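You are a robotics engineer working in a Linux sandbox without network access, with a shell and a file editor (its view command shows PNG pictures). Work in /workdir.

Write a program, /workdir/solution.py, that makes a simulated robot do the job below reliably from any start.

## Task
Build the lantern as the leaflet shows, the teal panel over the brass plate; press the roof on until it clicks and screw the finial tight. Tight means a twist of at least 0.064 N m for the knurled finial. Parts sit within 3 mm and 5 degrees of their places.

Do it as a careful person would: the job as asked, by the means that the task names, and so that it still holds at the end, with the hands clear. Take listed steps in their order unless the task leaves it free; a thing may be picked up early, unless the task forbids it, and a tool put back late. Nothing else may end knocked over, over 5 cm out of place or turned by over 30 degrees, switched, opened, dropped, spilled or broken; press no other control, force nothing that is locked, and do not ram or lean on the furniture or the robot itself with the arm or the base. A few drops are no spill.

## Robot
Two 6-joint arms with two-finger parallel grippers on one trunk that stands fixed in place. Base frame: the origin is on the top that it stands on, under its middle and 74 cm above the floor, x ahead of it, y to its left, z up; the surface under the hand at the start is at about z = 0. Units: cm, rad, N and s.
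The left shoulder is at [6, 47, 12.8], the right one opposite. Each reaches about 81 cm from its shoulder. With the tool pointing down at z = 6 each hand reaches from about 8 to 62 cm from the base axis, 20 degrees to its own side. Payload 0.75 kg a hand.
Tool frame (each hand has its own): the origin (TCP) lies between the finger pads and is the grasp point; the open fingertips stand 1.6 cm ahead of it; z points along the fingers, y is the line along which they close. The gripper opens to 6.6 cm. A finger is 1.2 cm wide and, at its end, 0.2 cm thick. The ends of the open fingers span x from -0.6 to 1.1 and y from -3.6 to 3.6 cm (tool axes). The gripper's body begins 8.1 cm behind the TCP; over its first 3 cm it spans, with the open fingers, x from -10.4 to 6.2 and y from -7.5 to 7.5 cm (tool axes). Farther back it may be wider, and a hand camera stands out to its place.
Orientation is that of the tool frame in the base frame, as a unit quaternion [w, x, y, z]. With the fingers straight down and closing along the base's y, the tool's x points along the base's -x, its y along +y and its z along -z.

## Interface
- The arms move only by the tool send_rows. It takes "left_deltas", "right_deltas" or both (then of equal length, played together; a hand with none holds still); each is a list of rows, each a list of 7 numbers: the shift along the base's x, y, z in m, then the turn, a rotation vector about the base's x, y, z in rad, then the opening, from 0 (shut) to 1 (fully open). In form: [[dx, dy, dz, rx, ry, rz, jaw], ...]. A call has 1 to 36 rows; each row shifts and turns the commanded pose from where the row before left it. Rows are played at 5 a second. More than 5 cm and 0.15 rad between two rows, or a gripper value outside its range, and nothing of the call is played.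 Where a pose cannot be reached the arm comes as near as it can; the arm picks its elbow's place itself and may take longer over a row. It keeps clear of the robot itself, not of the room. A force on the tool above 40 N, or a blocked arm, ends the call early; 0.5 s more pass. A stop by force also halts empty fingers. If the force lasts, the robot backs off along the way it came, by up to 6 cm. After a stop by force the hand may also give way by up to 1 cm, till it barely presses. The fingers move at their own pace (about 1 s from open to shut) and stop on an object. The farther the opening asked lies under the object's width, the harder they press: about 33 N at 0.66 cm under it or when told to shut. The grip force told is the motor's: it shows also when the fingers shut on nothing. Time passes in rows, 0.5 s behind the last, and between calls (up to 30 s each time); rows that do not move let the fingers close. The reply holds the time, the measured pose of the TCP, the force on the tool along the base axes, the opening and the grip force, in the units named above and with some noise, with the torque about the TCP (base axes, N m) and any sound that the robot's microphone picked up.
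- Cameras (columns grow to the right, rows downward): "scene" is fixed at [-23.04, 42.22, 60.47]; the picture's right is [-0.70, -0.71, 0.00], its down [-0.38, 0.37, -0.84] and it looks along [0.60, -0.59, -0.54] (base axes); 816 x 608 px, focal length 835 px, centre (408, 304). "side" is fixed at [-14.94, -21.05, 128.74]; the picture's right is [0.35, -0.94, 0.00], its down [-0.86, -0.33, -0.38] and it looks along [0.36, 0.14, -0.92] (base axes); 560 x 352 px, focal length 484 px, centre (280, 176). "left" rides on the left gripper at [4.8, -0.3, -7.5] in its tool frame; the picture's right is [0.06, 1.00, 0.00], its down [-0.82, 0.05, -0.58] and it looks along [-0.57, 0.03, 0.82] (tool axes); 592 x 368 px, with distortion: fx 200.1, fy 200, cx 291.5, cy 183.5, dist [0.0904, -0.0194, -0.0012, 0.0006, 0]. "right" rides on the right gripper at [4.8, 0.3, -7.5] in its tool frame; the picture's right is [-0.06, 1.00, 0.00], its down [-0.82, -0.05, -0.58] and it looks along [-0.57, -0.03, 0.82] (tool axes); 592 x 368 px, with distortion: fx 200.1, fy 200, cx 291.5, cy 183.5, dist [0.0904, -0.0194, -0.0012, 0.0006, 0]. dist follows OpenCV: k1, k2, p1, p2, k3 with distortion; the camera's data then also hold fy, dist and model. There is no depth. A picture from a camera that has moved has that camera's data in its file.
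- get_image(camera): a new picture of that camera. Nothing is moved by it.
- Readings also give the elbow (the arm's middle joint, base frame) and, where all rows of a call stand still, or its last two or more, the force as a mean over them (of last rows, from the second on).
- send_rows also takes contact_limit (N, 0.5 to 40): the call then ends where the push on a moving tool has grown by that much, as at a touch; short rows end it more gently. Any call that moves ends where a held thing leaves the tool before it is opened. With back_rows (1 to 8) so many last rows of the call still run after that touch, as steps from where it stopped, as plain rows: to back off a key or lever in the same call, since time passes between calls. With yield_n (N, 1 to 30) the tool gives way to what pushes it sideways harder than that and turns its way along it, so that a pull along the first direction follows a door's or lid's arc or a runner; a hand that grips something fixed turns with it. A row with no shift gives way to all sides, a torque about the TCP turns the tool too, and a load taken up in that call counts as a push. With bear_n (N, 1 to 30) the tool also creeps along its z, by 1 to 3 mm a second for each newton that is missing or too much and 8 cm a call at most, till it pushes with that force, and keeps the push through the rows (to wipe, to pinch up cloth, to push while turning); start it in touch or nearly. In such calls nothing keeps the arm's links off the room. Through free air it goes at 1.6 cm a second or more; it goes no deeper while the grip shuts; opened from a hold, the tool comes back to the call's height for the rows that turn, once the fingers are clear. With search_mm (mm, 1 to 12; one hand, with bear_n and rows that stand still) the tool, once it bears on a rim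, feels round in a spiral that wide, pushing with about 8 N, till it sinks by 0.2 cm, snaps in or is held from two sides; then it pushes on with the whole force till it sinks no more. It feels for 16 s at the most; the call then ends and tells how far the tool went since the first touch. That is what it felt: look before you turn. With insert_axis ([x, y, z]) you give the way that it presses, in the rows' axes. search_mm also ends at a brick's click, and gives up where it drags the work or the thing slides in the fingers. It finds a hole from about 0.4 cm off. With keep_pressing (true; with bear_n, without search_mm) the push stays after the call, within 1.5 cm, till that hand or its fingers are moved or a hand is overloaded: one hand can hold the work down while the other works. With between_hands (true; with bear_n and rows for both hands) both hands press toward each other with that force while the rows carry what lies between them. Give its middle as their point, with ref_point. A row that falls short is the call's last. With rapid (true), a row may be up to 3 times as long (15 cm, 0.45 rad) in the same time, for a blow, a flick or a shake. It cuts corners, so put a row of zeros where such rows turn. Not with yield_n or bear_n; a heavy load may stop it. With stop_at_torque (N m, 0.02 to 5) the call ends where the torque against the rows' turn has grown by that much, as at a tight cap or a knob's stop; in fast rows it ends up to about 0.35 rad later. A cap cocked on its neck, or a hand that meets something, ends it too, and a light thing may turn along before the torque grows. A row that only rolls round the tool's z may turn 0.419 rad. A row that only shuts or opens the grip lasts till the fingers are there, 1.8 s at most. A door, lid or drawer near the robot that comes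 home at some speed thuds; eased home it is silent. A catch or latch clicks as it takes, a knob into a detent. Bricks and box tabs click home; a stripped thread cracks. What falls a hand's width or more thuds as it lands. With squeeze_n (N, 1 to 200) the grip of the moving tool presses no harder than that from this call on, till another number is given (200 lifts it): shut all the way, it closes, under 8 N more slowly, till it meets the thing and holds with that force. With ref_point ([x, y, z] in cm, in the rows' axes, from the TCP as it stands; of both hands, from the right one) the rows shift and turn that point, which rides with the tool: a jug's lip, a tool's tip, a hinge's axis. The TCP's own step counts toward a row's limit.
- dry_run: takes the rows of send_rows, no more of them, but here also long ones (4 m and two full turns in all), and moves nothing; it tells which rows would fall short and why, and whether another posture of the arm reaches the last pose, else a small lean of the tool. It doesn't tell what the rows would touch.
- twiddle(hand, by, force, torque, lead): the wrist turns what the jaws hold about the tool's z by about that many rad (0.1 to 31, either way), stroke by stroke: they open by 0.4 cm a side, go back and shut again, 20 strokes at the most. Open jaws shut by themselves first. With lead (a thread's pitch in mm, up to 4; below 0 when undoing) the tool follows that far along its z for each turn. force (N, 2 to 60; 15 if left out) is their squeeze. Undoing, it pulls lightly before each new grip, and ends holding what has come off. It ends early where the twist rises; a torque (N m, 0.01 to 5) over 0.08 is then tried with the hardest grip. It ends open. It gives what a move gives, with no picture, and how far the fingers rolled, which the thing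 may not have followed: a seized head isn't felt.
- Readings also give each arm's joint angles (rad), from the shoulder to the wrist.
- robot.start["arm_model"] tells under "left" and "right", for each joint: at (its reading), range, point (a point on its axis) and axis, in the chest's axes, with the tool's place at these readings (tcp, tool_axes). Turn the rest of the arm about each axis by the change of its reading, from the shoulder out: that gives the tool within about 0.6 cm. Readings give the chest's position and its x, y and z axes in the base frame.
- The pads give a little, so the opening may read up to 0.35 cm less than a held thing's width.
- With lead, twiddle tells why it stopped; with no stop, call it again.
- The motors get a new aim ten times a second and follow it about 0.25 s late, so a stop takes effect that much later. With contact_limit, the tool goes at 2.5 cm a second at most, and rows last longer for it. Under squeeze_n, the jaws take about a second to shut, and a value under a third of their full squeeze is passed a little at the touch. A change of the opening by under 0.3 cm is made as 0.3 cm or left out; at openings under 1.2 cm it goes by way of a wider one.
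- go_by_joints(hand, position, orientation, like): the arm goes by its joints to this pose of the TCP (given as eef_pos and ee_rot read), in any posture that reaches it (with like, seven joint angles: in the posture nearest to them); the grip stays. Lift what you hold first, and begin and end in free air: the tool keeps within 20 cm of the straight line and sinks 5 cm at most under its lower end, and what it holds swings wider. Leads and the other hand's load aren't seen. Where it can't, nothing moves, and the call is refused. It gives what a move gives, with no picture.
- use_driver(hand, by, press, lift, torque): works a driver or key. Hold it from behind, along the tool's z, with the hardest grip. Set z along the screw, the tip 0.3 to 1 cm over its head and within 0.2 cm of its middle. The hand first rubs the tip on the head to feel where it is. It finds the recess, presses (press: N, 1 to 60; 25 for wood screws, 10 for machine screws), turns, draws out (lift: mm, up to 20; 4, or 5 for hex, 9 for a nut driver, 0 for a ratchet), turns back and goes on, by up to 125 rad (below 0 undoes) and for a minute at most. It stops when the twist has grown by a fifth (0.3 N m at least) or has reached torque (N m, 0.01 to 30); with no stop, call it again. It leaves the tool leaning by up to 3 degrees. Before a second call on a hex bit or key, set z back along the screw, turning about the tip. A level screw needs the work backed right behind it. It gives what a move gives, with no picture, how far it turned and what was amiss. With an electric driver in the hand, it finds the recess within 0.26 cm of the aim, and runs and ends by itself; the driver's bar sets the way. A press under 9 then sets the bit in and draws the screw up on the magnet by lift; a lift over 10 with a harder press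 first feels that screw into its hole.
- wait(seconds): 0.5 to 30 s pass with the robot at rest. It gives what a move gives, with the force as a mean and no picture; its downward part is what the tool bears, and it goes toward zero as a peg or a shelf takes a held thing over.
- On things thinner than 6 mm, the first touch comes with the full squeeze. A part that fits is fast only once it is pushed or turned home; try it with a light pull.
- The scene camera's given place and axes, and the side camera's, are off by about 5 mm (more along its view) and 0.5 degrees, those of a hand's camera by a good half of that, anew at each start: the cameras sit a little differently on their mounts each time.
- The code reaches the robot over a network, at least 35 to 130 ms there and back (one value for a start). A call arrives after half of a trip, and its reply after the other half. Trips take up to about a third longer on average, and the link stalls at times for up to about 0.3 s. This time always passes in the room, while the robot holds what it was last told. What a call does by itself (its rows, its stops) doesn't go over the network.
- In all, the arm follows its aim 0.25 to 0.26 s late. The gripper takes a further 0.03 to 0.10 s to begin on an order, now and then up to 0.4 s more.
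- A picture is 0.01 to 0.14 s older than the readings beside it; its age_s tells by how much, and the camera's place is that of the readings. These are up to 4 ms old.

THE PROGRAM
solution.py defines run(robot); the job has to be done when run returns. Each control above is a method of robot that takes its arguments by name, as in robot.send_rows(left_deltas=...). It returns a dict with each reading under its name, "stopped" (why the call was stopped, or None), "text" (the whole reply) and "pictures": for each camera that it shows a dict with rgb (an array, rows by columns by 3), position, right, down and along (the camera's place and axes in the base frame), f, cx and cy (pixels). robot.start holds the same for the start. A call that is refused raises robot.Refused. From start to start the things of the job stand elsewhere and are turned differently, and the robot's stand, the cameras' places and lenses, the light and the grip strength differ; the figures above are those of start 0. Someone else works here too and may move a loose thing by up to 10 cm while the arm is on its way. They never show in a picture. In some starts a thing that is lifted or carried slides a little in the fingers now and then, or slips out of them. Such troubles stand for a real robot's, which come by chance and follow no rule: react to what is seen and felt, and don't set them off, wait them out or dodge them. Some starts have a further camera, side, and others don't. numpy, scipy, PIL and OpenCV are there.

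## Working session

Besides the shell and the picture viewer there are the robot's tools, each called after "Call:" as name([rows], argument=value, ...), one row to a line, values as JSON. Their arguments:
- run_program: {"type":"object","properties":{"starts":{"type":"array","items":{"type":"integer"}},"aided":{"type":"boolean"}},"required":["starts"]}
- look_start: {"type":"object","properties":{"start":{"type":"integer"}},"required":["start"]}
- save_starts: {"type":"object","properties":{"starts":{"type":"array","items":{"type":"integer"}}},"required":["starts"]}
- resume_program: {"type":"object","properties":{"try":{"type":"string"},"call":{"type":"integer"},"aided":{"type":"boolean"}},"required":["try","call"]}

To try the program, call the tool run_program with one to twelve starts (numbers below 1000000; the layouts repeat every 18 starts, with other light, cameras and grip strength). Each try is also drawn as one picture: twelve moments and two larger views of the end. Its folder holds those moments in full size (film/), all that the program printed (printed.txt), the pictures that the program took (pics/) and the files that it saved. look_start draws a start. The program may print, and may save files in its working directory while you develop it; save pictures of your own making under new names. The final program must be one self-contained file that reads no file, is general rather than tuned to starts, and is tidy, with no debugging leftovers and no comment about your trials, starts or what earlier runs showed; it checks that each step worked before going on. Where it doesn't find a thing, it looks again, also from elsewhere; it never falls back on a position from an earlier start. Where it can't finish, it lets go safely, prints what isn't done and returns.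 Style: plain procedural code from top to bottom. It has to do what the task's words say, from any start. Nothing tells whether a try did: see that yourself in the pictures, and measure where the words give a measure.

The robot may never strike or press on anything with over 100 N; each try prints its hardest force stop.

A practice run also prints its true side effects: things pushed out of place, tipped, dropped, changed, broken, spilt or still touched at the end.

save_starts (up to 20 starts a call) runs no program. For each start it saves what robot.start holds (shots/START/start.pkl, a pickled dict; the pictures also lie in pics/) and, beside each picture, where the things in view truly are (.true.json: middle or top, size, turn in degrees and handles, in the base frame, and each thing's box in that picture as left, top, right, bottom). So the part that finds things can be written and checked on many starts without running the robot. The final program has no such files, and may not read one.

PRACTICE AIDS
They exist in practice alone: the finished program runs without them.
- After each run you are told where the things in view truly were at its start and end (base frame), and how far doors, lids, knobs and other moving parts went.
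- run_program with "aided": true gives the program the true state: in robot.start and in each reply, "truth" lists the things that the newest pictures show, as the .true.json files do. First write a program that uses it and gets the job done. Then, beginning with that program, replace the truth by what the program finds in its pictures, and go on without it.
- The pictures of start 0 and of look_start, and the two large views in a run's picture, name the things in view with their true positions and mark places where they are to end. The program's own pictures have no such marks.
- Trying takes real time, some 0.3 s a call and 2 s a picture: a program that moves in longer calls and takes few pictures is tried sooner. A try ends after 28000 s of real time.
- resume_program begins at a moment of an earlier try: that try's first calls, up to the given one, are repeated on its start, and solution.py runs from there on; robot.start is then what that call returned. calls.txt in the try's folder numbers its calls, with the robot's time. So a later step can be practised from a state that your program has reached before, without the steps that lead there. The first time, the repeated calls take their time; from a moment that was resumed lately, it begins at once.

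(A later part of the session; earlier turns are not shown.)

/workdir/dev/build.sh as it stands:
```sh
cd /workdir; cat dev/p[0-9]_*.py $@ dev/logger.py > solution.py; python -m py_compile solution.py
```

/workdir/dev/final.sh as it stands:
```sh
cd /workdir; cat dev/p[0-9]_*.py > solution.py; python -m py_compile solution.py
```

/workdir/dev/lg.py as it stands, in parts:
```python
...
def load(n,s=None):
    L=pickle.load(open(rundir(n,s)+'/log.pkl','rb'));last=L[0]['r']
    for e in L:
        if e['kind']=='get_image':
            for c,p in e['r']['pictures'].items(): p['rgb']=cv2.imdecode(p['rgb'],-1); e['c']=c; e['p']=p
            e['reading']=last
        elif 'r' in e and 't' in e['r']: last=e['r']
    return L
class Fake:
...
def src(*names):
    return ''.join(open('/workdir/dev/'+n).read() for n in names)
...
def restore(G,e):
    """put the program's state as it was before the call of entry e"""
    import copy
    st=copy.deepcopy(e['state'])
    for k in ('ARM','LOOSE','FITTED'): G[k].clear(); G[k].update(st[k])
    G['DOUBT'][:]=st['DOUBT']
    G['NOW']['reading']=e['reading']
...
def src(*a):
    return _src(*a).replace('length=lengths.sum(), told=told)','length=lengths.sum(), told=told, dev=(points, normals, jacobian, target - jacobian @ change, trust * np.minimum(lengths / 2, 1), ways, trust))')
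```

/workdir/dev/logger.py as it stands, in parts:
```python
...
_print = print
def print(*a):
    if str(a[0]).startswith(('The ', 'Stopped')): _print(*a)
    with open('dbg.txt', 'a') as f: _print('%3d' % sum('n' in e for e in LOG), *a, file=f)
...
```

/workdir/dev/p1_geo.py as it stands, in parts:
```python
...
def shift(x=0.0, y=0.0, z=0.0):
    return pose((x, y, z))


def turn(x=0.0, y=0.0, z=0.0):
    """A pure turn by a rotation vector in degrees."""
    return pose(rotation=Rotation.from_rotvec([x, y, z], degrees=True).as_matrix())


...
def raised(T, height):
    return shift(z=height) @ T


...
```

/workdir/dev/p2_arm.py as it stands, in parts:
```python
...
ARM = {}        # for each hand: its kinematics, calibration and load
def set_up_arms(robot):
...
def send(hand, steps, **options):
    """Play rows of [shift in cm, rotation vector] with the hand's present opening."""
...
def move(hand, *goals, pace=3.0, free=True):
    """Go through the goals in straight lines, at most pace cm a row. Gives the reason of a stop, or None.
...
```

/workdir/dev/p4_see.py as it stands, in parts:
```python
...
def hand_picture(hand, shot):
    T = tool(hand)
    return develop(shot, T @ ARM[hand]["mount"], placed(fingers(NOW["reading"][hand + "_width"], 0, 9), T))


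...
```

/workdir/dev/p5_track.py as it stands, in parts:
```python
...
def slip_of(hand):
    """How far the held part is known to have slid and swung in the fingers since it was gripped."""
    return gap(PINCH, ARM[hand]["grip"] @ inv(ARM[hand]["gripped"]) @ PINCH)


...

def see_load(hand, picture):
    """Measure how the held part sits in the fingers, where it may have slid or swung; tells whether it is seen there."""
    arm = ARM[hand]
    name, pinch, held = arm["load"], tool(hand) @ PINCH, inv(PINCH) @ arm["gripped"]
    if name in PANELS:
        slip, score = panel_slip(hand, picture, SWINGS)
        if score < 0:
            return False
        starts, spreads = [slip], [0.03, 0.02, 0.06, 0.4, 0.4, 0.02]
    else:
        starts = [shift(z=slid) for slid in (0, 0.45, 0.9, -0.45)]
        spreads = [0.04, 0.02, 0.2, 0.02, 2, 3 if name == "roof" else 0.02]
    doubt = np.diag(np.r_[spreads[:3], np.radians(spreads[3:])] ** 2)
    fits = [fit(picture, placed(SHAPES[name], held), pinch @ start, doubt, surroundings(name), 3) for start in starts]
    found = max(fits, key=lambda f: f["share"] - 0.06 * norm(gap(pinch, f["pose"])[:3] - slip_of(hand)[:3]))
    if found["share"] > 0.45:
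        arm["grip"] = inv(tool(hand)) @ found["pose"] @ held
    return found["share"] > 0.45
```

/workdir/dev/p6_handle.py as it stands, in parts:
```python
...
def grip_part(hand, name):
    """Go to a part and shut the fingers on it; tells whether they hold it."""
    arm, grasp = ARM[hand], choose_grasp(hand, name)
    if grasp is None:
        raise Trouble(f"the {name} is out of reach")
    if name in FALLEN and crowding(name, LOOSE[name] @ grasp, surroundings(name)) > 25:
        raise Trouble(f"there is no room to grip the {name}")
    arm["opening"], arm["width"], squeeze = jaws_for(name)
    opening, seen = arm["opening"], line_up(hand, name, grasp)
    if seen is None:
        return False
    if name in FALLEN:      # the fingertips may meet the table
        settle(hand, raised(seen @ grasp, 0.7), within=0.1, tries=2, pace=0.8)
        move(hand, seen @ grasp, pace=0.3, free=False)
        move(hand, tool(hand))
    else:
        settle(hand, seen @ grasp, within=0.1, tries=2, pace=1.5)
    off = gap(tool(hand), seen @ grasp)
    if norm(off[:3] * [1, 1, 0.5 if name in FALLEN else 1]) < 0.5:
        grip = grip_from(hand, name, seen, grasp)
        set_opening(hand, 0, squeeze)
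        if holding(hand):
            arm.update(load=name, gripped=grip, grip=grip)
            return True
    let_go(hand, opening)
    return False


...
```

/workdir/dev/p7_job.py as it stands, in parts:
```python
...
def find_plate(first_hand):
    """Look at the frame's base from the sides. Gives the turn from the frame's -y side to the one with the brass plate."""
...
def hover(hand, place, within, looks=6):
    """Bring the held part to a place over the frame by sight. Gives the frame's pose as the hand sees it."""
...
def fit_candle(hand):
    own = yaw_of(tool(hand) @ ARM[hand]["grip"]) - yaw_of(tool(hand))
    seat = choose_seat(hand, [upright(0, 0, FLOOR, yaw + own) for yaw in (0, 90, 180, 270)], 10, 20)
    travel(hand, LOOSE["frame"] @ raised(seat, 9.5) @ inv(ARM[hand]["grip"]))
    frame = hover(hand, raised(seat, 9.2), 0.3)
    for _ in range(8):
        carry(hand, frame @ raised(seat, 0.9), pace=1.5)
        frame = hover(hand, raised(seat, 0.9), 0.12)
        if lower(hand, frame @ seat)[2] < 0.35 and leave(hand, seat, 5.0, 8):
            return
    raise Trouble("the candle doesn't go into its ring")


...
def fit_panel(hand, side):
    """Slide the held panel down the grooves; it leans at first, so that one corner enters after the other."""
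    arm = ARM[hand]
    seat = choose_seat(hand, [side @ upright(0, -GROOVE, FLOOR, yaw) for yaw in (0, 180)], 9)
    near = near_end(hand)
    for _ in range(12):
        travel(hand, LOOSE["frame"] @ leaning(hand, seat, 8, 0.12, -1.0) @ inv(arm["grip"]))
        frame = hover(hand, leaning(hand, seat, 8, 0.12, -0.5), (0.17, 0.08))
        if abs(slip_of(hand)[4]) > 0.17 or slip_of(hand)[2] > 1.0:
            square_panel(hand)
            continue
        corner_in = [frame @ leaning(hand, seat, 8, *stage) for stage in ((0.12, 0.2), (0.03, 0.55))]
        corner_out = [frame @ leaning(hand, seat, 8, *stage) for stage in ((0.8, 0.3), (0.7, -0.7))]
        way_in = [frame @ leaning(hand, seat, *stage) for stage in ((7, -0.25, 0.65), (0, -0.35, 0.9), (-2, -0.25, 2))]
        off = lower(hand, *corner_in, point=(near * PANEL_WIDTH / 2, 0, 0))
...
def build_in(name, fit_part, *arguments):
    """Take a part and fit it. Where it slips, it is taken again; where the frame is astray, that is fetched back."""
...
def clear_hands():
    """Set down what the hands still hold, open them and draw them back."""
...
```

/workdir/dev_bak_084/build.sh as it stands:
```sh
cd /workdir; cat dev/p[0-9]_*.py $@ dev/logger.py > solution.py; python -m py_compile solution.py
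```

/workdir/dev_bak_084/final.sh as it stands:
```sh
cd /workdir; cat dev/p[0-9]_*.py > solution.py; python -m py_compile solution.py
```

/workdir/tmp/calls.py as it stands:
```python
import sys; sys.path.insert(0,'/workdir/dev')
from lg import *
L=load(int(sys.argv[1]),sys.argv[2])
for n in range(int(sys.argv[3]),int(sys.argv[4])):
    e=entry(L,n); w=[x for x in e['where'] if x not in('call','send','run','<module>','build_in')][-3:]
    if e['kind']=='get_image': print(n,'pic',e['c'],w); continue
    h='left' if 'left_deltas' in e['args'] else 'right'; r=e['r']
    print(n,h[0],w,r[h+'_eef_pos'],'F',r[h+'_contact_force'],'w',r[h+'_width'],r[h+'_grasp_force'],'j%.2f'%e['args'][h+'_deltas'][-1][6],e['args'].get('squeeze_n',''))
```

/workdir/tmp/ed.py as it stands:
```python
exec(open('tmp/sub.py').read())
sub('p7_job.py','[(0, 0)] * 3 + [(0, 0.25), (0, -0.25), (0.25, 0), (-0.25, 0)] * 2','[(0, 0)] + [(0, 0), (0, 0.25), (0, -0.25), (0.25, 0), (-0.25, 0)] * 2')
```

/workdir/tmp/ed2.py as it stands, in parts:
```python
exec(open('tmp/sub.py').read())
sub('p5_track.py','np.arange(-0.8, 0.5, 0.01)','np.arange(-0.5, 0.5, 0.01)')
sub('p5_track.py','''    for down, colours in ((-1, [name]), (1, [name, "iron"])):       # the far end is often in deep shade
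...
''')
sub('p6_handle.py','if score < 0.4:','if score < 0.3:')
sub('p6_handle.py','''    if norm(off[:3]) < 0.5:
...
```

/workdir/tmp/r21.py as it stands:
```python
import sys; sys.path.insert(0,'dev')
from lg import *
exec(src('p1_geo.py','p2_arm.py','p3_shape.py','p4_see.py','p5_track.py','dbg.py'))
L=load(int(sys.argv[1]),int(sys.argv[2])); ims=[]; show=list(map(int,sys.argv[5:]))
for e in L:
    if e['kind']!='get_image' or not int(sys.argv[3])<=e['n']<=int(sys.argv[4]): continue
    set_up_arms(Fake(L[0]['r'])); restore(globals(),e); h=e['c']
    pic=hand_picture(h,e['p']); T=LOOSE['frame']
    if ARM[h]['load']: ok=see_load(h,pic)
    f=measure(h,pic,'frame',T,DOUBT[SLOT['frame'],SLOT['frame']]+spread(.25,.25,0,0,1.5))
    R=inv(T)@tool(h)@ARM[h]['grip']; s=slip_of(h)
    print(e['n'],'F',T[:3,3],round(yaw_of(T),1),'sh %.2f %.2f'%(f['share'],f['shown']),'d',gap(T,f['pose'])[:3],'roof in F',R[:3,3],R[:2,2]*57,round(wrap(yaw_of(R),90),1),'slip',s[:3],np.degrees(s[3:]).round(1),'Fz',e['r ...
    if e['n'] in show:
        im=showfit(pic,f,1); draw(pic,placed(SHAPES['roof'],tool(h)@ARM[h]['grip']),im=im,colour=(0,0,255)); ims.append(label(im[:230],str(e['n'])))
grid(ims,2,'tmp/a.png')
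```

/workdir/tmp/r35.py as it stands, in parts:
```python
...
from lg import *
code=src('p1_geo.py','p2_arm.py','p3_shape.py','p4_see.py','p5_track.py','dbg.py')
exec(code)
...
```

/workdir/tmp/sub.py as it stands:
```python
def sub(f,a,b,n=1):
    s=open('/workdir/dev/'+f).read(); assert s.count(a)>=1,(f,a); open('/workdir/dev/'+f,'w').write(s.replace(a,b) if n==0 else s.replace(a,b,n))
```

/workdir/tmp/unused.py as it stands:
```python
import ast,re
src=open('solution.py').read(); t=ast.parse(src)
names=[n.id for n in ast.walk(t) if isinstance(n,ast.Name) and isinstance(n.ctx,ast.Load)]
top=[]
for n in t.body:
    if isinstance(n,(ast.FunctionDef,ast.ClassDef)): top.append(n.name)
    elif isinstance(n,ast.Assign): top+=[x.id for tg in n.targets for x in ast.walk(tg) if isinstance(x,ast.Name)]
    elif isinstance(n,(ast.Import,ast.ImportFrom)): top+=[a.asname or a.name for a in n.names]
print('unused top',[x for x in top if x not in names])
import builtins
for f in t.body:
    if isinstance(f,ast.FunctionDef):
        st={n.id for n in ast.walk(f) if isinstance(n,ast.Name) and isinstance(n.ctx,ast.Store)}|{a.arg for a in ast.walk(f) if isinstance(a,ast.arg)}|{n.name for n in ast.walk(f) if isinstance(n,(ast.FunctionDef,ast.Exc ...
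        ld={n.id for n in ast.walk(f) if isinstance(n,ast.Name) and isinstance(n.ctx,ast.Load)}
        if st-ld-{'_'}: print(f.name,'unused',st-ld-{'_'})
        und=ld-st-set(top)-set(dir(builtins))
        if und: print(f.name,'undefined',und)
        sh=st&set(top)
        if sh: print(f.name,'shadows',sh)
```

```bash
cd /workdir && sed -n 26,60p runs/085_start189/dbg.txt | cut -c1-160; python tmp/r21.py 85 189 194 256 197 201 238 248 255 2>&1 | tail -20 | cut -c1-200
```

```text
165   lower [-0.04 -0.05 -0.03] 
169   lower [-0.06  0.01 -0.49] 
174   left gold [ 0.   -0.04  0.  ] 
192 roof gripped right 2.08
201   lower [-0.03 -0.09  0.41] 
206   pressed 30 
218   lower [-0.19  0.08  0.45] 
228   lower [-0.   -0.09  0.61] 
238   load unseen
238   lower [ 0.01 -0.39  0.42] 
243   pressed 30 
246   load unseen
248   load unseen
255   lower [ 0.14 -0.19  0.28] 
257    [call 257: heard: snap]
258   pressed 26 snap
275 finial gripped right 2.08
289   hover [ 0.   -0.01  0.15] grip [ 0.19 -0.02  1.91] 
291   lower [ 0.07 -0.04  0.39] 
303   hover [ 0.18 -0.03  0.11] grip [ 0.23 -0.04  1.8 ] 
305   lower [-0.04  0.03  0.36] 
317   hover [ 0.17 -0.01  0.07] grip [ 0.23 -0.04  1.81] 
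319   lower [0.1  0.04 0.5 ] 
331   hover [ 0.09 -0.06  0.24] grip [ 0.23 -0.05  1.8 ] 
333   lower [0.07 0.04 0.45] 
345   hover [-0.1  -0.03  0.44] grip [ 0.22 -0.04  1.8 ] 
347   lower [ 0.07 -0.    0.6 ] 
359   hover [-0.11  0.07 -0.2 ] grip [ 0.21 -0.04  1.78] 
361   lower [-0.07  0.03 -0.06] 
374   stroke free M 0.03 w 2.11 left 0.49
386   stroke free M 0.03 w 2.05 left 0.44
400   stroke free M 0.08 w 2.05 left 0.36
408   stroke free M 0.03 w 2.08 left 0.27
418   stroke free M 0.04 w 2.05 left 0.15
430   stroke free M 0.07 w 2.05 left 0.11
195 F [16.23  0.05 -0.05] 46.3 sh 0.86 1.00 d [0.4  0.11 0.  ] roof in F [ -3.   -18.37  20.05] [0.44 0.04] 0.0 slip [ 0.04 -0.07  0.02] [ 0.   0.4 -0.5] Fz -3.2
197 F [16.46  0.09 -0.05] 46.9 sh 0.91 0.68 d [-0.    0.05 -0.02] roof in F [  0.01 -10.7   11.12] [-0.09 -0.18] -1.9 slip [ 0.02 -0.06  0.25] [0.  0.5 1.6] Fz -2.7
201 F [16.47  0.1  -0.05] 47.0 sh 0.00 0.00 d [-0. -0.  0.] roof in F [0.09 0.   9.4 ] [3.56 0.07] 0.1 slip [-0.   -0.07  0.19] [0.  4.7 1.7] Fz 2.3
209 F [16.47  0.1  -0.05] 47.0 sh 0.78 0.60 d [ 0.09  0.13 -0.01] roof in F [  0.23 -11.04   9.53] [2.37 0.92] -1.8 slip [ 0.02 -0.06  0.11] [0.  5.3 3.1] Fz -2.1
211 F [16.47  0.13 -0.06] 47.0 sh 0.90 1.00 d [0.18 0.26 0.  ] roof in F [ -1.73 -18.01  20.05] [-0.41 -0.46] -0.0 slip [ 0.02 -0.06  0.12] [0.  5.2 3.2] Fz 4.3
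218 F [16.44  0.46 -0.06] 47.1 sh 0.97 0.23 d [-0.21 -0.3  -0.02] roof in F [-0.08 -0.22  9.46] [ 0.82 -0.07] -0.5 slip [ 0.01 -0.1   0.05] [0.  6.  3.6] Fz -5.3
221 F [16.44  0.46 -0.06] 47.1 sh 0.89 1.00 d [ 0.04  0.06 -0.  ] roof in F [ -1.65 -18.04  19.78] [-0.05 -0.1 ] -0.3 slip [ 0.03 -0.1   0.06] [0.  6.  3.8] Fz 4.9
223 F [16.46  0.49 -0.06] 47.2 sh 0.96 0.46 d [-0.09 -0.13  0.02] roof in F [  0.57 -10.78  11.48] [-0.4   0.12] 0.3 slip [ 0.04 -0.09  0.  ] [0.  5.9 3.5] Fz 1.3
228 F [16.52  0.39 -0.06] 47.2 sh 0.91 0.31 d [-0.1  -0.17 -0.02] roof in F [0.05 0.19 9.62] [ 0.01 -0.23] -0.2 slip [-0.   -0.15  0.05] [0.  6.3 3.8] Fz 3.9
231 F [16.52  0.39 -0.06] 47.2 sh 0.97 0.37 d [-0.01 -0.05 -0.05] roof in F [  0.94 -10.96  10.76] [0.2  0.33] -0.1 slip [ 0.02 -0.13  0.02] [0.  6.1 3.7] Fz -0.9
233 F [16.54  0.39 -0.06] 47.2 sh 0.89 1.00 d [ 0.05  0.09 -0.01] roof in F [ -1.81 -18.13  19.77] [-0.24 -0.29] -0.2 slip [ 0.02 -0.14  0.04] [0.  6.1 4. ] Fz -4.9
238 F [16.57  0.4  -0.06] 47.2 sh 0.29 0.25 d [-0.05 -0.23 -0.  ] roof in F [ 0.43 -0.19  9.41] [-0.86 -0.27] -0.2 slip [ 0.02 -0.14  0.04] [0.  6.1 4. ] Fz 7.0
246 F [16.57  0.4  -0.06] 47.2 sh 0.91 1.00 d [0.32 0.16 0.02] roof in F [ -1.37 -18.11  18.78] [0.86 0.71] -0.2 slip [ 0.02 -0.14  0.04] [0.  6.1 4. ] Fz 2.7
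248 F [16.67  0.75 -0.06] 47.6 sh 0.96 0.46 d [-0.14 -0.16 -0.02] roof in F [  0.6  -11.16  11.35] [ 0.03 -0.25] -0.1 slip [ 0.02 -0.14  0.04] [0.  6.1 4. ] Fz -3.1
255 F [16.72  0.6  -0.06] 47.6 sh 0.29 0.40 d [0.06 0.15 0.02] roof in F [0.4  0.09 9.26] [ 1.12 -0.12] -0.3 slip [-0.03 -0.09  0.23] [0.1 7.5 4. ] Fz 4.9
```

View /workdir/tmp/a.png

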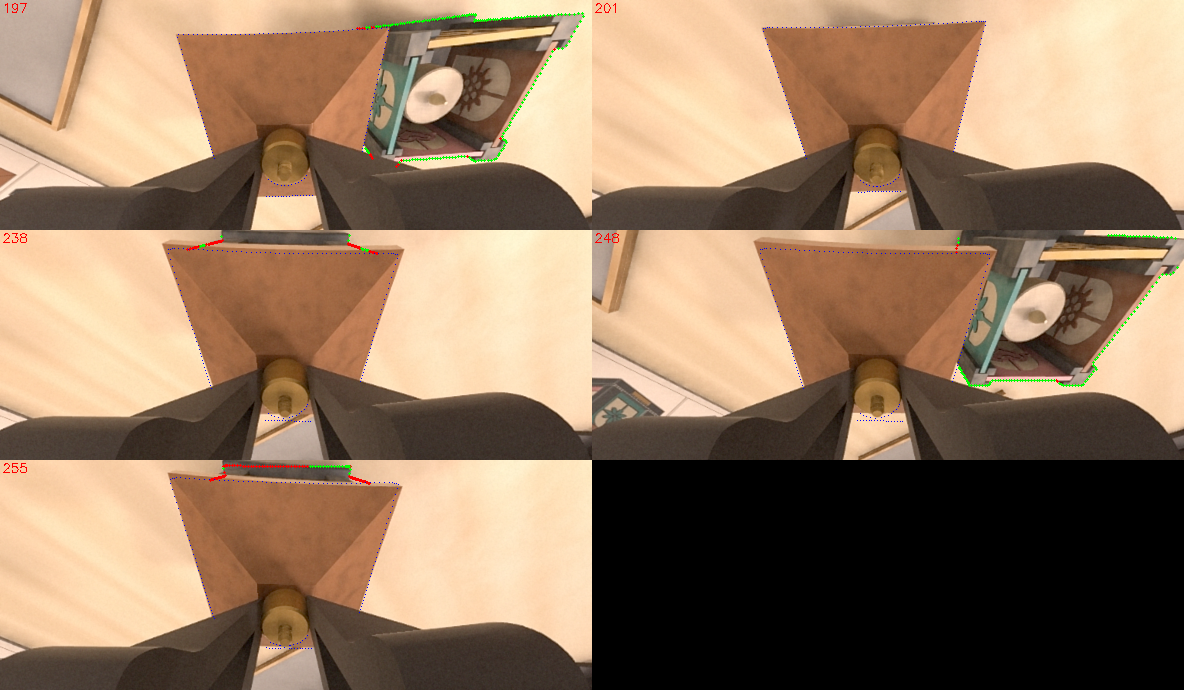

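```bash
cd /workdir && cat > tmp/r37.py <<'E'
import sys,glob,re; sys.path.insert(0,'dev')
from lg import *
code=src('p1_geo.py','p2_arm.py','p3_shape.py','p4_see.py','p5_track.py','dbg.py')
exec(code)
A="        starts = [shift(z=slid) for slid in (0, 0.45, 0.9, -0.45)]\n"
i=code.index('def see_load'); j=code.index('    return found["share"] > 0.45\n',i)
f=code[i:j]+'    return found["share"]\n'
exec(f.replace('def see_load','def old')); exec(f.replace('def see_load','def new').replace(A,A+'        starts += [turn(y=swung) for swung in (-8, 8)]\n'))
for s in range(184,195):
    L=load(85,s); set_up_arms(Fake(L[0]['r']))
    for e in L:
        if 'p' not in e or 'reading' not in e: continue
        restore(globals(),e); h=e['c']
        if ARM[h]['load']!='roof': continue
        pic=hand_picture(h,e['p']); a=old(h,pic); sa=slip_of(h); restore(globals(),e); b=new(h,pic); sb=slip_of(h)
        g=lambda s:'(%.2f %.2f %.1f %.1f)'%(s[0],s[2],np.degrees(s[4]),np.degrees(s[5]))
        if abs(sa-sb).max()>0.005: print(s,e['n'],'%.2f'%a,g(sa),'%.2f'%b,g(sb))
E
timeout 570 python tmp/r37.py 2>&1 | tail -40
```

```text
189 218 0.90 (0.01 0.05 6.0 3.6) 0.91 (0.01 0.03 6.1 3.6)
189 238 0.39 (0.02 0.04 6.1 4.0) 0.88 (-0.06 0.01 10.3 4.0)
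189 246 0.33 (0.02 0.04 6.1 4.0) 0.85 (-0.06 0.01 10.7 4.7)
189 248 0.35 (0.02 0.04 6.1 4.0) 0.85 (-0.06 0.01 10.6 4.7)
189 255 0.54 (-0.03 0.23 7.5 4.0) 0.87 (-0.05 0.05 8.4 5.5)
194 184 0.92 (0.02 0.01 0.2 0.0) 0.93 (0.04 -0.02 -0.1 0.1)
194 188 0.94 (0.03 0.05 -0.0 0.1) 0.95 (0.05 0.00 -0.3 0.1)
```

```bash
cd /workdir && cat > tmp/ed3.py <<'E'
exec(open('tmp/sub.py').read())
sub('p5_track.py','''        starts = [shift(z=slid) for slid in (0, 0.45, 0.9, -0.45)]
''','''        starts = [shift(z=slid) for slid in (0, 0.45, 0.9, -0.45)] + [turn(y=swung) for swung in (-8, 8) if name == "roof"]
''')
sub('p7_job.py','''    for _ in range(8):
        frame = hover(hand, raised(seat, 0.85), 0.08)''','''    for _ in range(12):
        frame = hover(hand, raised(seat, 0.85), 0.08)''')
E
python tmp/ed3.py; cat dev/resume.py; cat tmp/e14.py; python tmp/calls.py 85 195 74 92 | cut -c1-150; grep -n "see_load\|panel_slip" dev/logger.py
```

```text
# usage: resume.py run start call experiment.py : builds solution.py that goes on after that call; experiment defines exp(robot)
import sys,base64,os; sys.path.insert(0,'/workdir/dev')
from lg import *
L=load(int(sys.argv[1]),sys.argv[2]); n=int(sys.argv[3])
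st=entry(L,n+1)['state']
last=[e['r'] for e in L if e.get('n',0)<=n and 'r' in e and 't' in e['r']][-1]
last={k:v for k,v in last.items() if k not in('pictures','truth')}
blob=base64.b64encode(pickle.dumps((st,last))).decode()
open('/workdir/tmp/res_part.py','w').write(open(sys.argv[4]).read()+'''
def run(robot):
    import pickle,base64
    st,last=pickle.loads(base64.b64decode(%r))
    for k in ('ARM','LOOSE','FITTED'): globals()[k].update(st[k])
    FALLEN.update(st.get('FALLEN',()))
    for a in ARM.values(): a.setdefault('width',WIDTH.get(a['load']))
    DOUBT[:]=st['DOUBT']; NOW.update(st.get('NOW',{})); NOW.update(robot=robot,reading=robot.start if 't' in robot.start else last)
    exp(robot)
'''%blob)
os.system('sh /workdir/dev/build.sh tmp/res_part.py')
def exp(robot):
    NOW['heard']=''
    try:
        try:
            fit_roof('right')
        except Astray as e: _print(e); build_in('roof',fit_roof)
        tighten_finial(build_in('finial',fit_finial)); _print('built')
    except Trouble as e: _print(e)
    clear_hands()
74 l ['square_panel', 'shift_grip', 'set_opening'] [13.9, 13.73, 6.31] F [1.1, -1.7, -3.6] w 1.29 0.1 j0.20 200
75 l ['shift_grip', 'settle', 'move'] [14.02, 12.59, 8.04] F [-0.1, 1.9, -2.1] w 1.29 0.2 j0.20 
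76 l ['square_panel', 'shift_grip', 'set_opening'] [14.04, 12.61, 8.06] F [-0.7, 3.7, -2.6] w 0.0 25.7 j0.00 200
77 l ['square_panel', 'shift_grip', 'set_opening'] [14.05, 12.63, 8.09] F [-1.1, 4.6, -4.3] w 1.29 0.0 j0.20 200
78 l ['shift_grip', 'settle', 'move'] [13.79, 12.5, 6.51] F [-0.5, -1.1, 1.2] w 1.29 0.0 j0.20 
79 l ['square_panel', 'shift_grip', 'set_opening'] [13.82, 12.49, 6.52] F [0.6, 1.9, 0.9] w 0.0 26.4 j0.00 200
80 l ['fit_panel', 'square_panel', 'set_opening'] [13.84, 12.48, 6.53] F [-0.4, 2.4, 0.0] w 1.29 0.0 j0.20 200
81 l ['fit_panel', 'square_panel', 'move'] [11.71, 12.4, 6.54] F [1.2, -3.7, 0.2] w 1.29 0.1 j0.20 
82 l ['square_panel', 'let_go', 'set_opening'] [11.69, 12.4, 6.53] F [0.1, -5.3, 0.3] w 2.41 0.1 j0.36 200
83 l ['square_panel', 'let_go', 'move'] [11.92, 12.3, 11.03] F [0.3, -3.4, -0.5] w 2.41 0.0 j0.36 
84 l ['line_up', 'travel', 'move'] [17.3, 12.82, 11.53] F [0.2, 0.3, -0.8] w 2.41 0.0 j0.36 
85 pic left ['grip_part', 'line_up', 'take_picture']
86 l ['look_around', 'travel', 'move'] [18.18, 10.66, 23.88] F [-0.1, 3.1, -3.1] w 6.58 0.0 j1.00 
87 pic left ['<genexpr>', 'look_around', 'take_picture']
88 l ['spot_from_above', 'travel', 'move'] [13.78, 16.58, 18.85] F [0.6, -4.8, 1.8] w 6.58 0.0 j1.00 
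89 pic left ['look_around', 'spot_from_above', 'take_picture']
90 l ['line_up', 'travel', 'move'] [16.94, 17.14, 6.52] F [1.5, -1.2, 0.4] w 6.58 0.0 j1.00 
91 pic left ['grip_part', 'line_up', 'take_picture']
66:_trace('see_load', lambda r, h, p: not r and ('  load unseen',))
70:_trace('panel_slip', lambda r, h, p, s: s is SHIFTS and ('  squared', r[0][:3, 3].round(2), 'score %.2f' % r[1]))
```

```bash
cd /workdir && cat > tmp/e15.py <<'E'
def exp(robot):
    try:
        front = find_plate('right')
        build_in('teal', fit_panel, front); _print('teal in')
    except Trouble as e: _print(e)
    clear_hands()
E
python dev/resume.py 85 195 83 tmp/e15.py; sed -n 80,86p runs/085_start195/calls.txt | cut -c1-120
```

```text
80 121.1 s send_rows
81 123.0 s send_rows
82 124.2 s send_rows
83 125.9 s send_rows
84 127.9 s send_rows
85 128.0 s get_image
86 130.7 s send_rows
```

Call:
resume_program(try="085_start195", call=83)

```text
start 195: the program ran to its end; ended at 129 s after 1 calls; force stops 0; side effects: none; picture: runs/086_start195/film.png
truly, at the start (base frame, cm): lantern frame middle [26.7, 2.4, 4.8], turned 145.0 degrees; teal lantern panel middle [37.2, 23.9, 4.5], turned -91.0 degrees; pink lantern panel middle [26.9, 24.1, 4.5], turned -91.0 degrees; brown lantern panel middle [41.9, 23.9, 4.5], turned -91.0 degrees; gold lantern panel middle [31.9, 24.0, 4.5], turned -91.0 degrees; battery candle middle [27.1, -13.0, 3.9], turned -90.0 degrees; lantern roof middle [37.1, -20.0, 3.2], turned -90.0 degrees; knurled finial middle [26.6, -22.0, 2.1], turned -90.0 degrees; lantern tray middle [32.6, -19.0, 0.6], turned -90.0 degrees; fretwork lantern leaflet middle [59.5, 2.5, 13.3], turned -92.0 degrees; panel tray middle [34.5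, 24.0, 0.9], turned -91.0 degrees
truly, at the end (base frame, cm): lantern frame middle [16.2, 0.4, 4.8], turned 132.0 degrees; teal lantern panel middle [17.9, 17.7, 0.2], turned -93.0 degrees; pink lantern panel middle [26.9, 24.1, 4.5], turned -91.0 degrees; brown lantern panel middle [41.9, 23.9, 4.5], turned -91.0 degrees; gold lantern panel middle [31.9, 24.0, 4.5], turned -91.0 degrees; battery candle middle [16.1, 0.4, 5.0], turned -43.0 degrees; lantern roof middle [37.1, -20.0, 3.2], turned -90.0 degrees; knurled finial middle [26.6, -22.0, 2.1], turned -90.0 degrees; panel tray middle [34.6, 24.0, 0.9], turned -91.0 degrees; lantern tray middle [32.6, -19.0, 0.6], turned -90.0 degrees; pink t-shirt middle [31.5, 60.7, 2.2], its own corners (two of the hem, then the upper outer ends) [[33.8, 55.7, 0.3], [30.9, 61.1, 0.2], [37.7, 64.0, 0.1], [20.0, 56.3, 0.2]], the middle of its top edge [28.0, 65.2, 0.2], 22% lying open; fretwork lantern leaflet middle [59.5, 2.5, 13.3], turned -92.0 degrees
KeyError('heard')
real 1 s, cpu 1 s
```

```bash
cd /workdir && sed -i 's/^def exp(robot):/def exp(robot):\n    NOW["heard"]=""/' tmp/e15.py && python dev/resume.py 85 195 83 tmp/e15.py
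```

```text
(no output)
```

Call:
resume_program(try="085_start195", call=83)

```text
start 195: the program ran to its end; ended at 236 s after 67 calls; force stops 1, the hardest at 42 N; side effects: none; picture: runs/087_start195/film.png
truly, at the start (base frame, cm): lantern frame middle [26.7, 2.4, 4.8], turned 145.0 degrees; teal lantern panel middle [37.2, 23.9, 4.5], turned -91.0 degrees; pink lantern panel middle [26.9, 24.1, 4.5], turned -91.0 degrees; brown lantern panel middle [41.9, 23.9, 4.5], turned -91.0 degrees; gold lantern panel middle [31.9, 24.0, 4.5], turned -91.0 degrees; battery candle middle [27.1, -13.0, 3.9], turned -90.0 degrees; lantern roof middle [37.1, -20.0, 3.2], turned -90.0 degrees; knurled finial middle [26.6, -22.0, 2.1], turned -90.0 degrees; lantern tray middle [32.6, -19.0, 0.6], turned -90.0 degrees; fretwork lantern leaflet middle [59.5, 2.5, 13.3], turned -92.0 degrees; panel tray middle [34.5, 24.0, 0.9], turned -91.0 degrees
truly, at the end (base frame, cm): lantern frame middle [16.2, 0.4, 4.8], turned 132.0 degrees; teal lantern panel middle [18.8, 2.6, 5.6], turned 132.0 degrees; pink lantern panel middle [26.9, 24.1, 4.5], turned -91.0 degrees; brown lantern panel middle [41.9, 23.9, 4.5], turned -91.0 degrees; gold lantern panel middle [31.9, 24.0, 4.5], turned -91.0 degrees; battery candle middle [16.1, 0.3, 5.0], turned -44.0 degrees; lantern roof middle [37.1, -20.0, 3.2], turned -90.0 degrees; knurled finial middle [26.6, -22.0, 2.1], turned -90.0 degrees; panel tray middle [34.6, 24.0, 0.9], turned -91.0 degrees; lantern tray middle [32.6, -19.0, 0.6], turned -90.0 degrees; pink t-shirt middle [31.5, 60.7, 2.2], its own corners (two of the hem, then the upper outer ends) [[33.8, 55.7, 0.3], [30.9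, 61.1, 0.2], [37.7, 64.0, 0.1], [20.0, 56.3, 0.2]], the middle of its top edge [28.0, 65.2, 0.2], 22% lying open; fretwork lantern leaflet middle [59.5, 2.5, 13.3], turned -92.0 degrees
teal in
real 71 s, cpu 7 s
```

```bash
cd /workdir && cat runs/087_start195/dbg.txt | cut -c1-170 | head -20; python tmp/calls.py 87 195 1 34 | cut -c1-150
```

```text
  8 teal missed left 2.41
 23    [call 23 send_rows stopped: stopped in row 6 (left hand): the force on the tool passed its limit at 42 N (the readings are from after the stop); the commanded pose
 25 teal gripped left 5.82
 40 teal gripped right 0.2
 55   hover [-0.04  0.04 -0.14] grip [0.38 0.   7.16] 
 57   lower [ 0.09 -0.03 -0.27] 
 61   lower [ 0.06 -0.02 -0.07] 
 66   left teal [ 0.   -0.04  0.02] 
1 l ['park', 'travel', 'move'] [33.76, 29.68, 23.91] F [-3.9, 2.5, -4.4] w 2.41 0.0 j0.36 
2 r ['look_at_frame', 'travel', 'move'] [16.7, -11.45, 12.67] F [1.0, 5.6, 2.0] w 6.61 0.0 j1.00 
3 pic right ['find_plate', 'look_at_frame', 'take_picture']
4 r ['park', 'travel', 'move'] [33.04, -30.89, 23.5] F [-3.4, -0.9, -3.7] w 6.61 0.0 j1.00 
5 l ['look_at_frame', 'travel', 'move'] [16.25, 10.08, 12.76] F [0.5, 1.6, 0.5] w 6.61 0.1 j1.00 
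6 pic left ['find_plate', 'look_at_frame', 'take_picture']
7 l ['line_up', 'travel', 'move'] [17.62, 12.32, 11.55] F [0.0, 1.1, -1.1] w 2.41 0.2 j0.36 
8 pic left ['grip_part', 'line_up', 'take_picture']
9 l ['look_around', 'travel', 'move'] [18.32, 10.63, 23.8] F [-1.8, 1.7, -2.9] w 6.61 0.1 j1.00 
10 pic left ['<genexpr>', 'look_around', 'take_picture']
11 l ['spot_from_above', 'travel', 'move'] [13.94, 16.85, 18.85] F [0.1, -1.2, -1.0] w 6.61 0.1 j1.00 
12 pic left ['look_around', 'spot_from_above', 'take_picture']
13 l ['line_up', 'travel', 'move'] [16.93, 17.1, 6.59] F [0.6, 1.1, 0.9] w 6.61 0.1 j1.00 
14 pic left ['grip_part', 'line_up', 'take_picture']
15 l ['grip_part', 'line_up', 'move'] [16.68, 16.88, 4.71] F [0.6, 1.0, 0.4] w 6.61 0.1 j1.00 
16 pic left ['grip_part', 'line_up', 'take_picture']
17 l ['grip_part', 'line_up', 'move'] [16.72, 16.8, 4.98] F [1.2, -3.0, -2.3] w 6.61 0.1 j1.00 
18 pic left ['grip_part', 'line_up', 'take_picture']
19 l ['grip_part', 'line_up', 'move'] [16.84, 17.03, 5.04] F [0.9, -2.9, 1.4] w 6.61 0.1 j1.00 
20 pic left ['grip_part', 'line_up', 'take_picture']
21 l ['grip_part', 'settle', 'move'] [16.76, 17.07, 1.55] F [-0.5, 2.1, 1.9] w 6.61 0.1 j1.00 
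22 l ['grip_part', 'settle', 'move'] [16.77, 17.04, 1.55] F [0.5, -1.4, 8.0] w 6.61 0.4 j1.00 
23 l ['g', 'grip_part', 'move'] [16.74, 17.08, 1.57] F [-2.2, 4.9, -1.7] w 6.61 0.1 j1.00 
24 l ['g', 'grip_part', 'move'] [16.73, 17.08, 1.59] F [-1.7, 3.6, -0.9] w 6.61 0.0 j1.00 
25 l ['g', 'grip_part', 'set_opening'] [16.78, 17.05, 1.59] F [-0.9, 5.5, -1.4] w 5.82 12.5 j0.00 15
26 l ['exp', 'pick_up', 'move'] [16.78, 17.07, 3.93] F [-1.7, 2.0, -3.0] w 5.82 13.0 j0.00 
27 l ['hand_over', 'travel', 'move'] [21.88, 5.8, 16.78] F [-1.1, 3.7, -3.5] w 5.82 12.4 j0.00 
28 l ['pick_up', 'hand_over', 'move'] [25.55, -7.63, 18.76] F [-1.9, 5.1, -2.2] w 5.82 13.2 j0.00 
29 l ['hand_over', 'settle', 'move'] [25.25, -7.68, 19.11] F [2.8, -3.5, -2.3] w 5.82 12.7 j0.00 
30 r ['line_up', 'travel', 'move'] [27.03, -5.73, 28.24] F [-7.1, -14.6, -9.4] w 2.44 0.0 j0.36 
31 pic right ['grip_part', 'line_up', 'take_picture']
32 r ['grip_part', 'line_up', 'move'] [28.43, -7.65, 25.99] F [-1.1, -1.9, -4.4] w 2.44 0.1 j0.36 
33 pic right ['grip_part', 'line_up', 'take_picture']
```

```bash
cd /workdir && sed -n 75,164p dev/p2_arm.py
```

```text
def send(hand, steps, **options):
    """Play rows of [shift in cm, rotation vector] with the hand's present opening."""
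    jaw = min(1.0, ARM[hand]["opening"] / FULL_OPENING)
    rows = [[*(float(v) / 100 for v in s[:3]), *(float(v) for v in s[3:]), jaw] for s in steps]
    for first in range(0, len(rows), 36):
        NOW["reading"] = NOW["robot"].send_rows(**{hand + "_deltas": rows[first:first + 36]}, **options)
        NOW["heard"] += NOW["reading"].get("heard") or ""
        if NOW["reading"]["stopped"]:
            break
    if ARM[hand]["load"] and not holding(hand):
        raise Slipped(f"the {ARM[hand]['load']} slipped out of the fingers")
    return NOW["reading"]["stopped"]


def softness(hand, q):
    """How far each joint's aim has to lie above it to bear the arm, and how far ahead of it to turn it (rad)."""
    levers = forward(hand, q)[1][2] / 50
    return np.array([0, 0.025, 0.009, 0, 0, 0]) * levers, SLACK + np.array([0, 0.011, 0, 0, 0, 0]) * abs(levers)


def move(hand, *goals, pace=3.0, free=True):
    """Go through the goals in straight lines, at most pace cm a row. Gives the reason of a stop, or None.

    Each joint is aimed ahead by its slack while it turns, and eased back at the end. Where the way isn't free,
    what a joint falls short by is kept as its lag, which the next move takes back.
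    """
    arm, path = ARM[hand], [joints(hand)]
    for goal in goals:
        first, last = path[-1], posture(hand, goal)
        if last is None:
            raise Astray(f"the {hand} arm doesn't reach {np.round(goal[:3, 3], 1)}")
        start = forward(hand, first)[0]
        way = goal[:3, 3] - start[:3, 3]
        angle = max(norm(world_gap(start, goal)[3:]), abs(last[5] - first[5]) - abs(last[0] - first[0]))
        count = int(np.ceil(max(norm(way) / pace, angle / min(0.1, pace / 12), 1)))
        for s in np.arange(1, count + 1) / count:
            q = first + s * (last - first)
            straight = inverse(hand, pose(start[:3, 3] + s * way, forward(hand, q)[0][:3, :3]), q)
            path.append(q if straight is None else straight)
    sag, slack = softness(hand, path[0])
    aims, lead, anchor = [path[0] + sag + arm["lag"]], np.zeros(6), path[0]
    for q in path[1:]:
        sag, slack = softness(hand, q)
        moving = abs(q - anchor) > 0.0005 + slack / 20
        lead, anchor = np.where(moving, np.sign(q - anchor), lead), np.where(moving, q, anchor)
        if len(aims) == 1:
            aims.append(path[0] + sag + lead * slack)
        aims.append(q + sag + lead * slack)
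    aims += [aims[-1], path[-1] + sag]
    poses = [forward(hand, q - arm["offset"])[0] for q in aims]
    steps = []
    for A, B in zip(poses, poses[1:]):
        whole = world_gap(A, B)
        parts = int(max(norm(whole[:3]) / 4.9, norm(whole[3:]) / 0.148)) + 1
        steps += [whole / parts] * parts
    stopped = send(hand, steps)
    arm["lag"] = (path[-1] - joints(hand)) * (not stopped)
    if free:
        arm["lag"] = np.where(abs(joints(hand) - path[0]) > 0.0025, 0, np.clip(arm["lag"], -slack, slack))
    return stopped


def settle(hand, goal, within=0.08, tries=4, pace=3.0):
    """Go to goal and correct what the readings show to be left."""
    for _ in range(tries):
        stopped = move(hand, goal, pace=pace)
        error = world_gap(tool(hand), goal)
        if stopped or (norm(error[:2]) < within and abs(error[2]) < 2 * within and norm(error[3:]) < within / 10):
            break
    return stopped


def set_opening(hand, opening, squeeze=200):
    ARM[hand]["opening"] = opening
    send(hand, [np.zeros(6)] * 2, squeeze_n=squeeze)


def roll(hand, angle, rate=0.145, **options):
    """Roll the tool about its own z, by the wrist alone; clockwise from above where the angle is positive."""
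    q = joints(hand)
    axis = forward(hand, q - ARM[hand]["offset"] + softness(hand, q)[0])[0][:3, 2]
    count = int(abs(angle) / rate) + 1
    return send(hand, [np.r_[0, 0, 0, axis * angle / count]] * count, **options)


def ease_off(hand, force):
    """Take back the depth to which the aim has crept in bearing down with this force."""
    send(hand, [np.r_[0, 0, 0.2 + 0.04 * force, 0, 0, 0]] * 2)
```

```bash
cd /workdir && cat > tmp/ed4.py <<'E'
exec(open('tmp/sub.py').read())
sub('p2_arm.py','def move(hand, *goals, pace=3.0, free=True):','def move(hand, *goals, pace=3.0, free=True, **options):')
sub('p2_arm.py','    stopped = send(hand, steps)\n','    stopped = send(hand, steps, **options)\n')
sub('p6_handle.py','move(hand, seen @ grasp, pace=0.3, free=False)','move(hand, seen @ grasp, pace=0.3, free=False, contact_limit=18)')
E
python tmp/ed4.py && python dev/resume.py 85 195 83 tmp/e15.py
```

```text
(no output)
```

Call:
resume_program(try="085_start195", call=83)

```text
start 195: the program ran to its end; ended at 245 s after 75 calls; force stops 0; side effects: none; picture: runs/088_start195/film.png
truly, at the start (base frame, cm): lantern frame middle [26.7, 2.4, 4.8], turned 145.0 degrees; teal lantern panel middle [37.2, 23.9, 4.5], turned -91.0 degrees; pink lantern panel middle [26.9, 24.1, 4.5], turned -91.0 degrees; brown lantern panel middle [41.9, 23.9, 4.5], turned -91.0 degrees; gold lantern panel middle [31.9, 24.0, 4.5], turned -91.0 degrees; battery candle middle [27.1, -13.0, 3.9], turned -90.0 degrees; lantern roof middle [37.1, -20.0, 3.2], turned -90.0 degrees; knurled finial middle [26.6, -22.0, 2.1], turned -90.0 degrees; lantern tray middle [32.6, -19.0, 0.6], turned -90.0 degrees; fretwork lantern leaflet middle [59.5,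 2.5, 13.3], turned -92.0 degrees; panel tray middle [34.5, 24.0, 0.9], turned -91.0 degrees
truly, at the end (base frame, cm): lantern frame middle [16.2, 0.4, 4.8], turned 132.0 degrees; teal lantern panel middle [18.7, 2.6, 5.6], turned 132.0 degrees; pink lantern panel middle [26.9, 24.1, 4.5], turned -91.0 degrees; brown lantern panel middle [41.9, 23.9, 4.5], turned -91.0 degrees; gold lantern panel middle [31.9, 24.0, 4.5], turned -91.0 degrees; battery candle middle [16.1, 0.3, 5.0], turned -44.0 degrees; lantern roof middle [37.1, -20.0, 3.2], turned -90.0 degrees; knurled finial middle [26.6, -22.0, 2.1], turned -90.0 degrees; panel tray middle [34.6, 24.0, 0.9], turned -91.0 degrees; lantern tray middle [32.6, -19.0, 0.6], turned -90.0 degrees; pink t-shirt middle [31.5, 60.7, 2.2], its own corners (two of the hem, then the upper outer ends) [[33.8, 55.7, 0.3], [30.9, 61.1, 0.2], [37.7, 64.0, 0.1], [20.0, 56.3, 0.2]], the middle of its top edge [28.0, 65.2, 0.2], 22% lying open; fretwork lantern leaflet middle [59.5, 2.5, 13.3], turned -92.0 degrees
teal in
real 57 s, cpu 9 s
```

```bash
cd /workdir && cp -r dev dev_bak_089 && sh dev/final.sh && python tmp/unused.py; awk 'length>130' solution.py | wc -l; sh dev/build.sh
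```

```text
unused top ['run']
0
```

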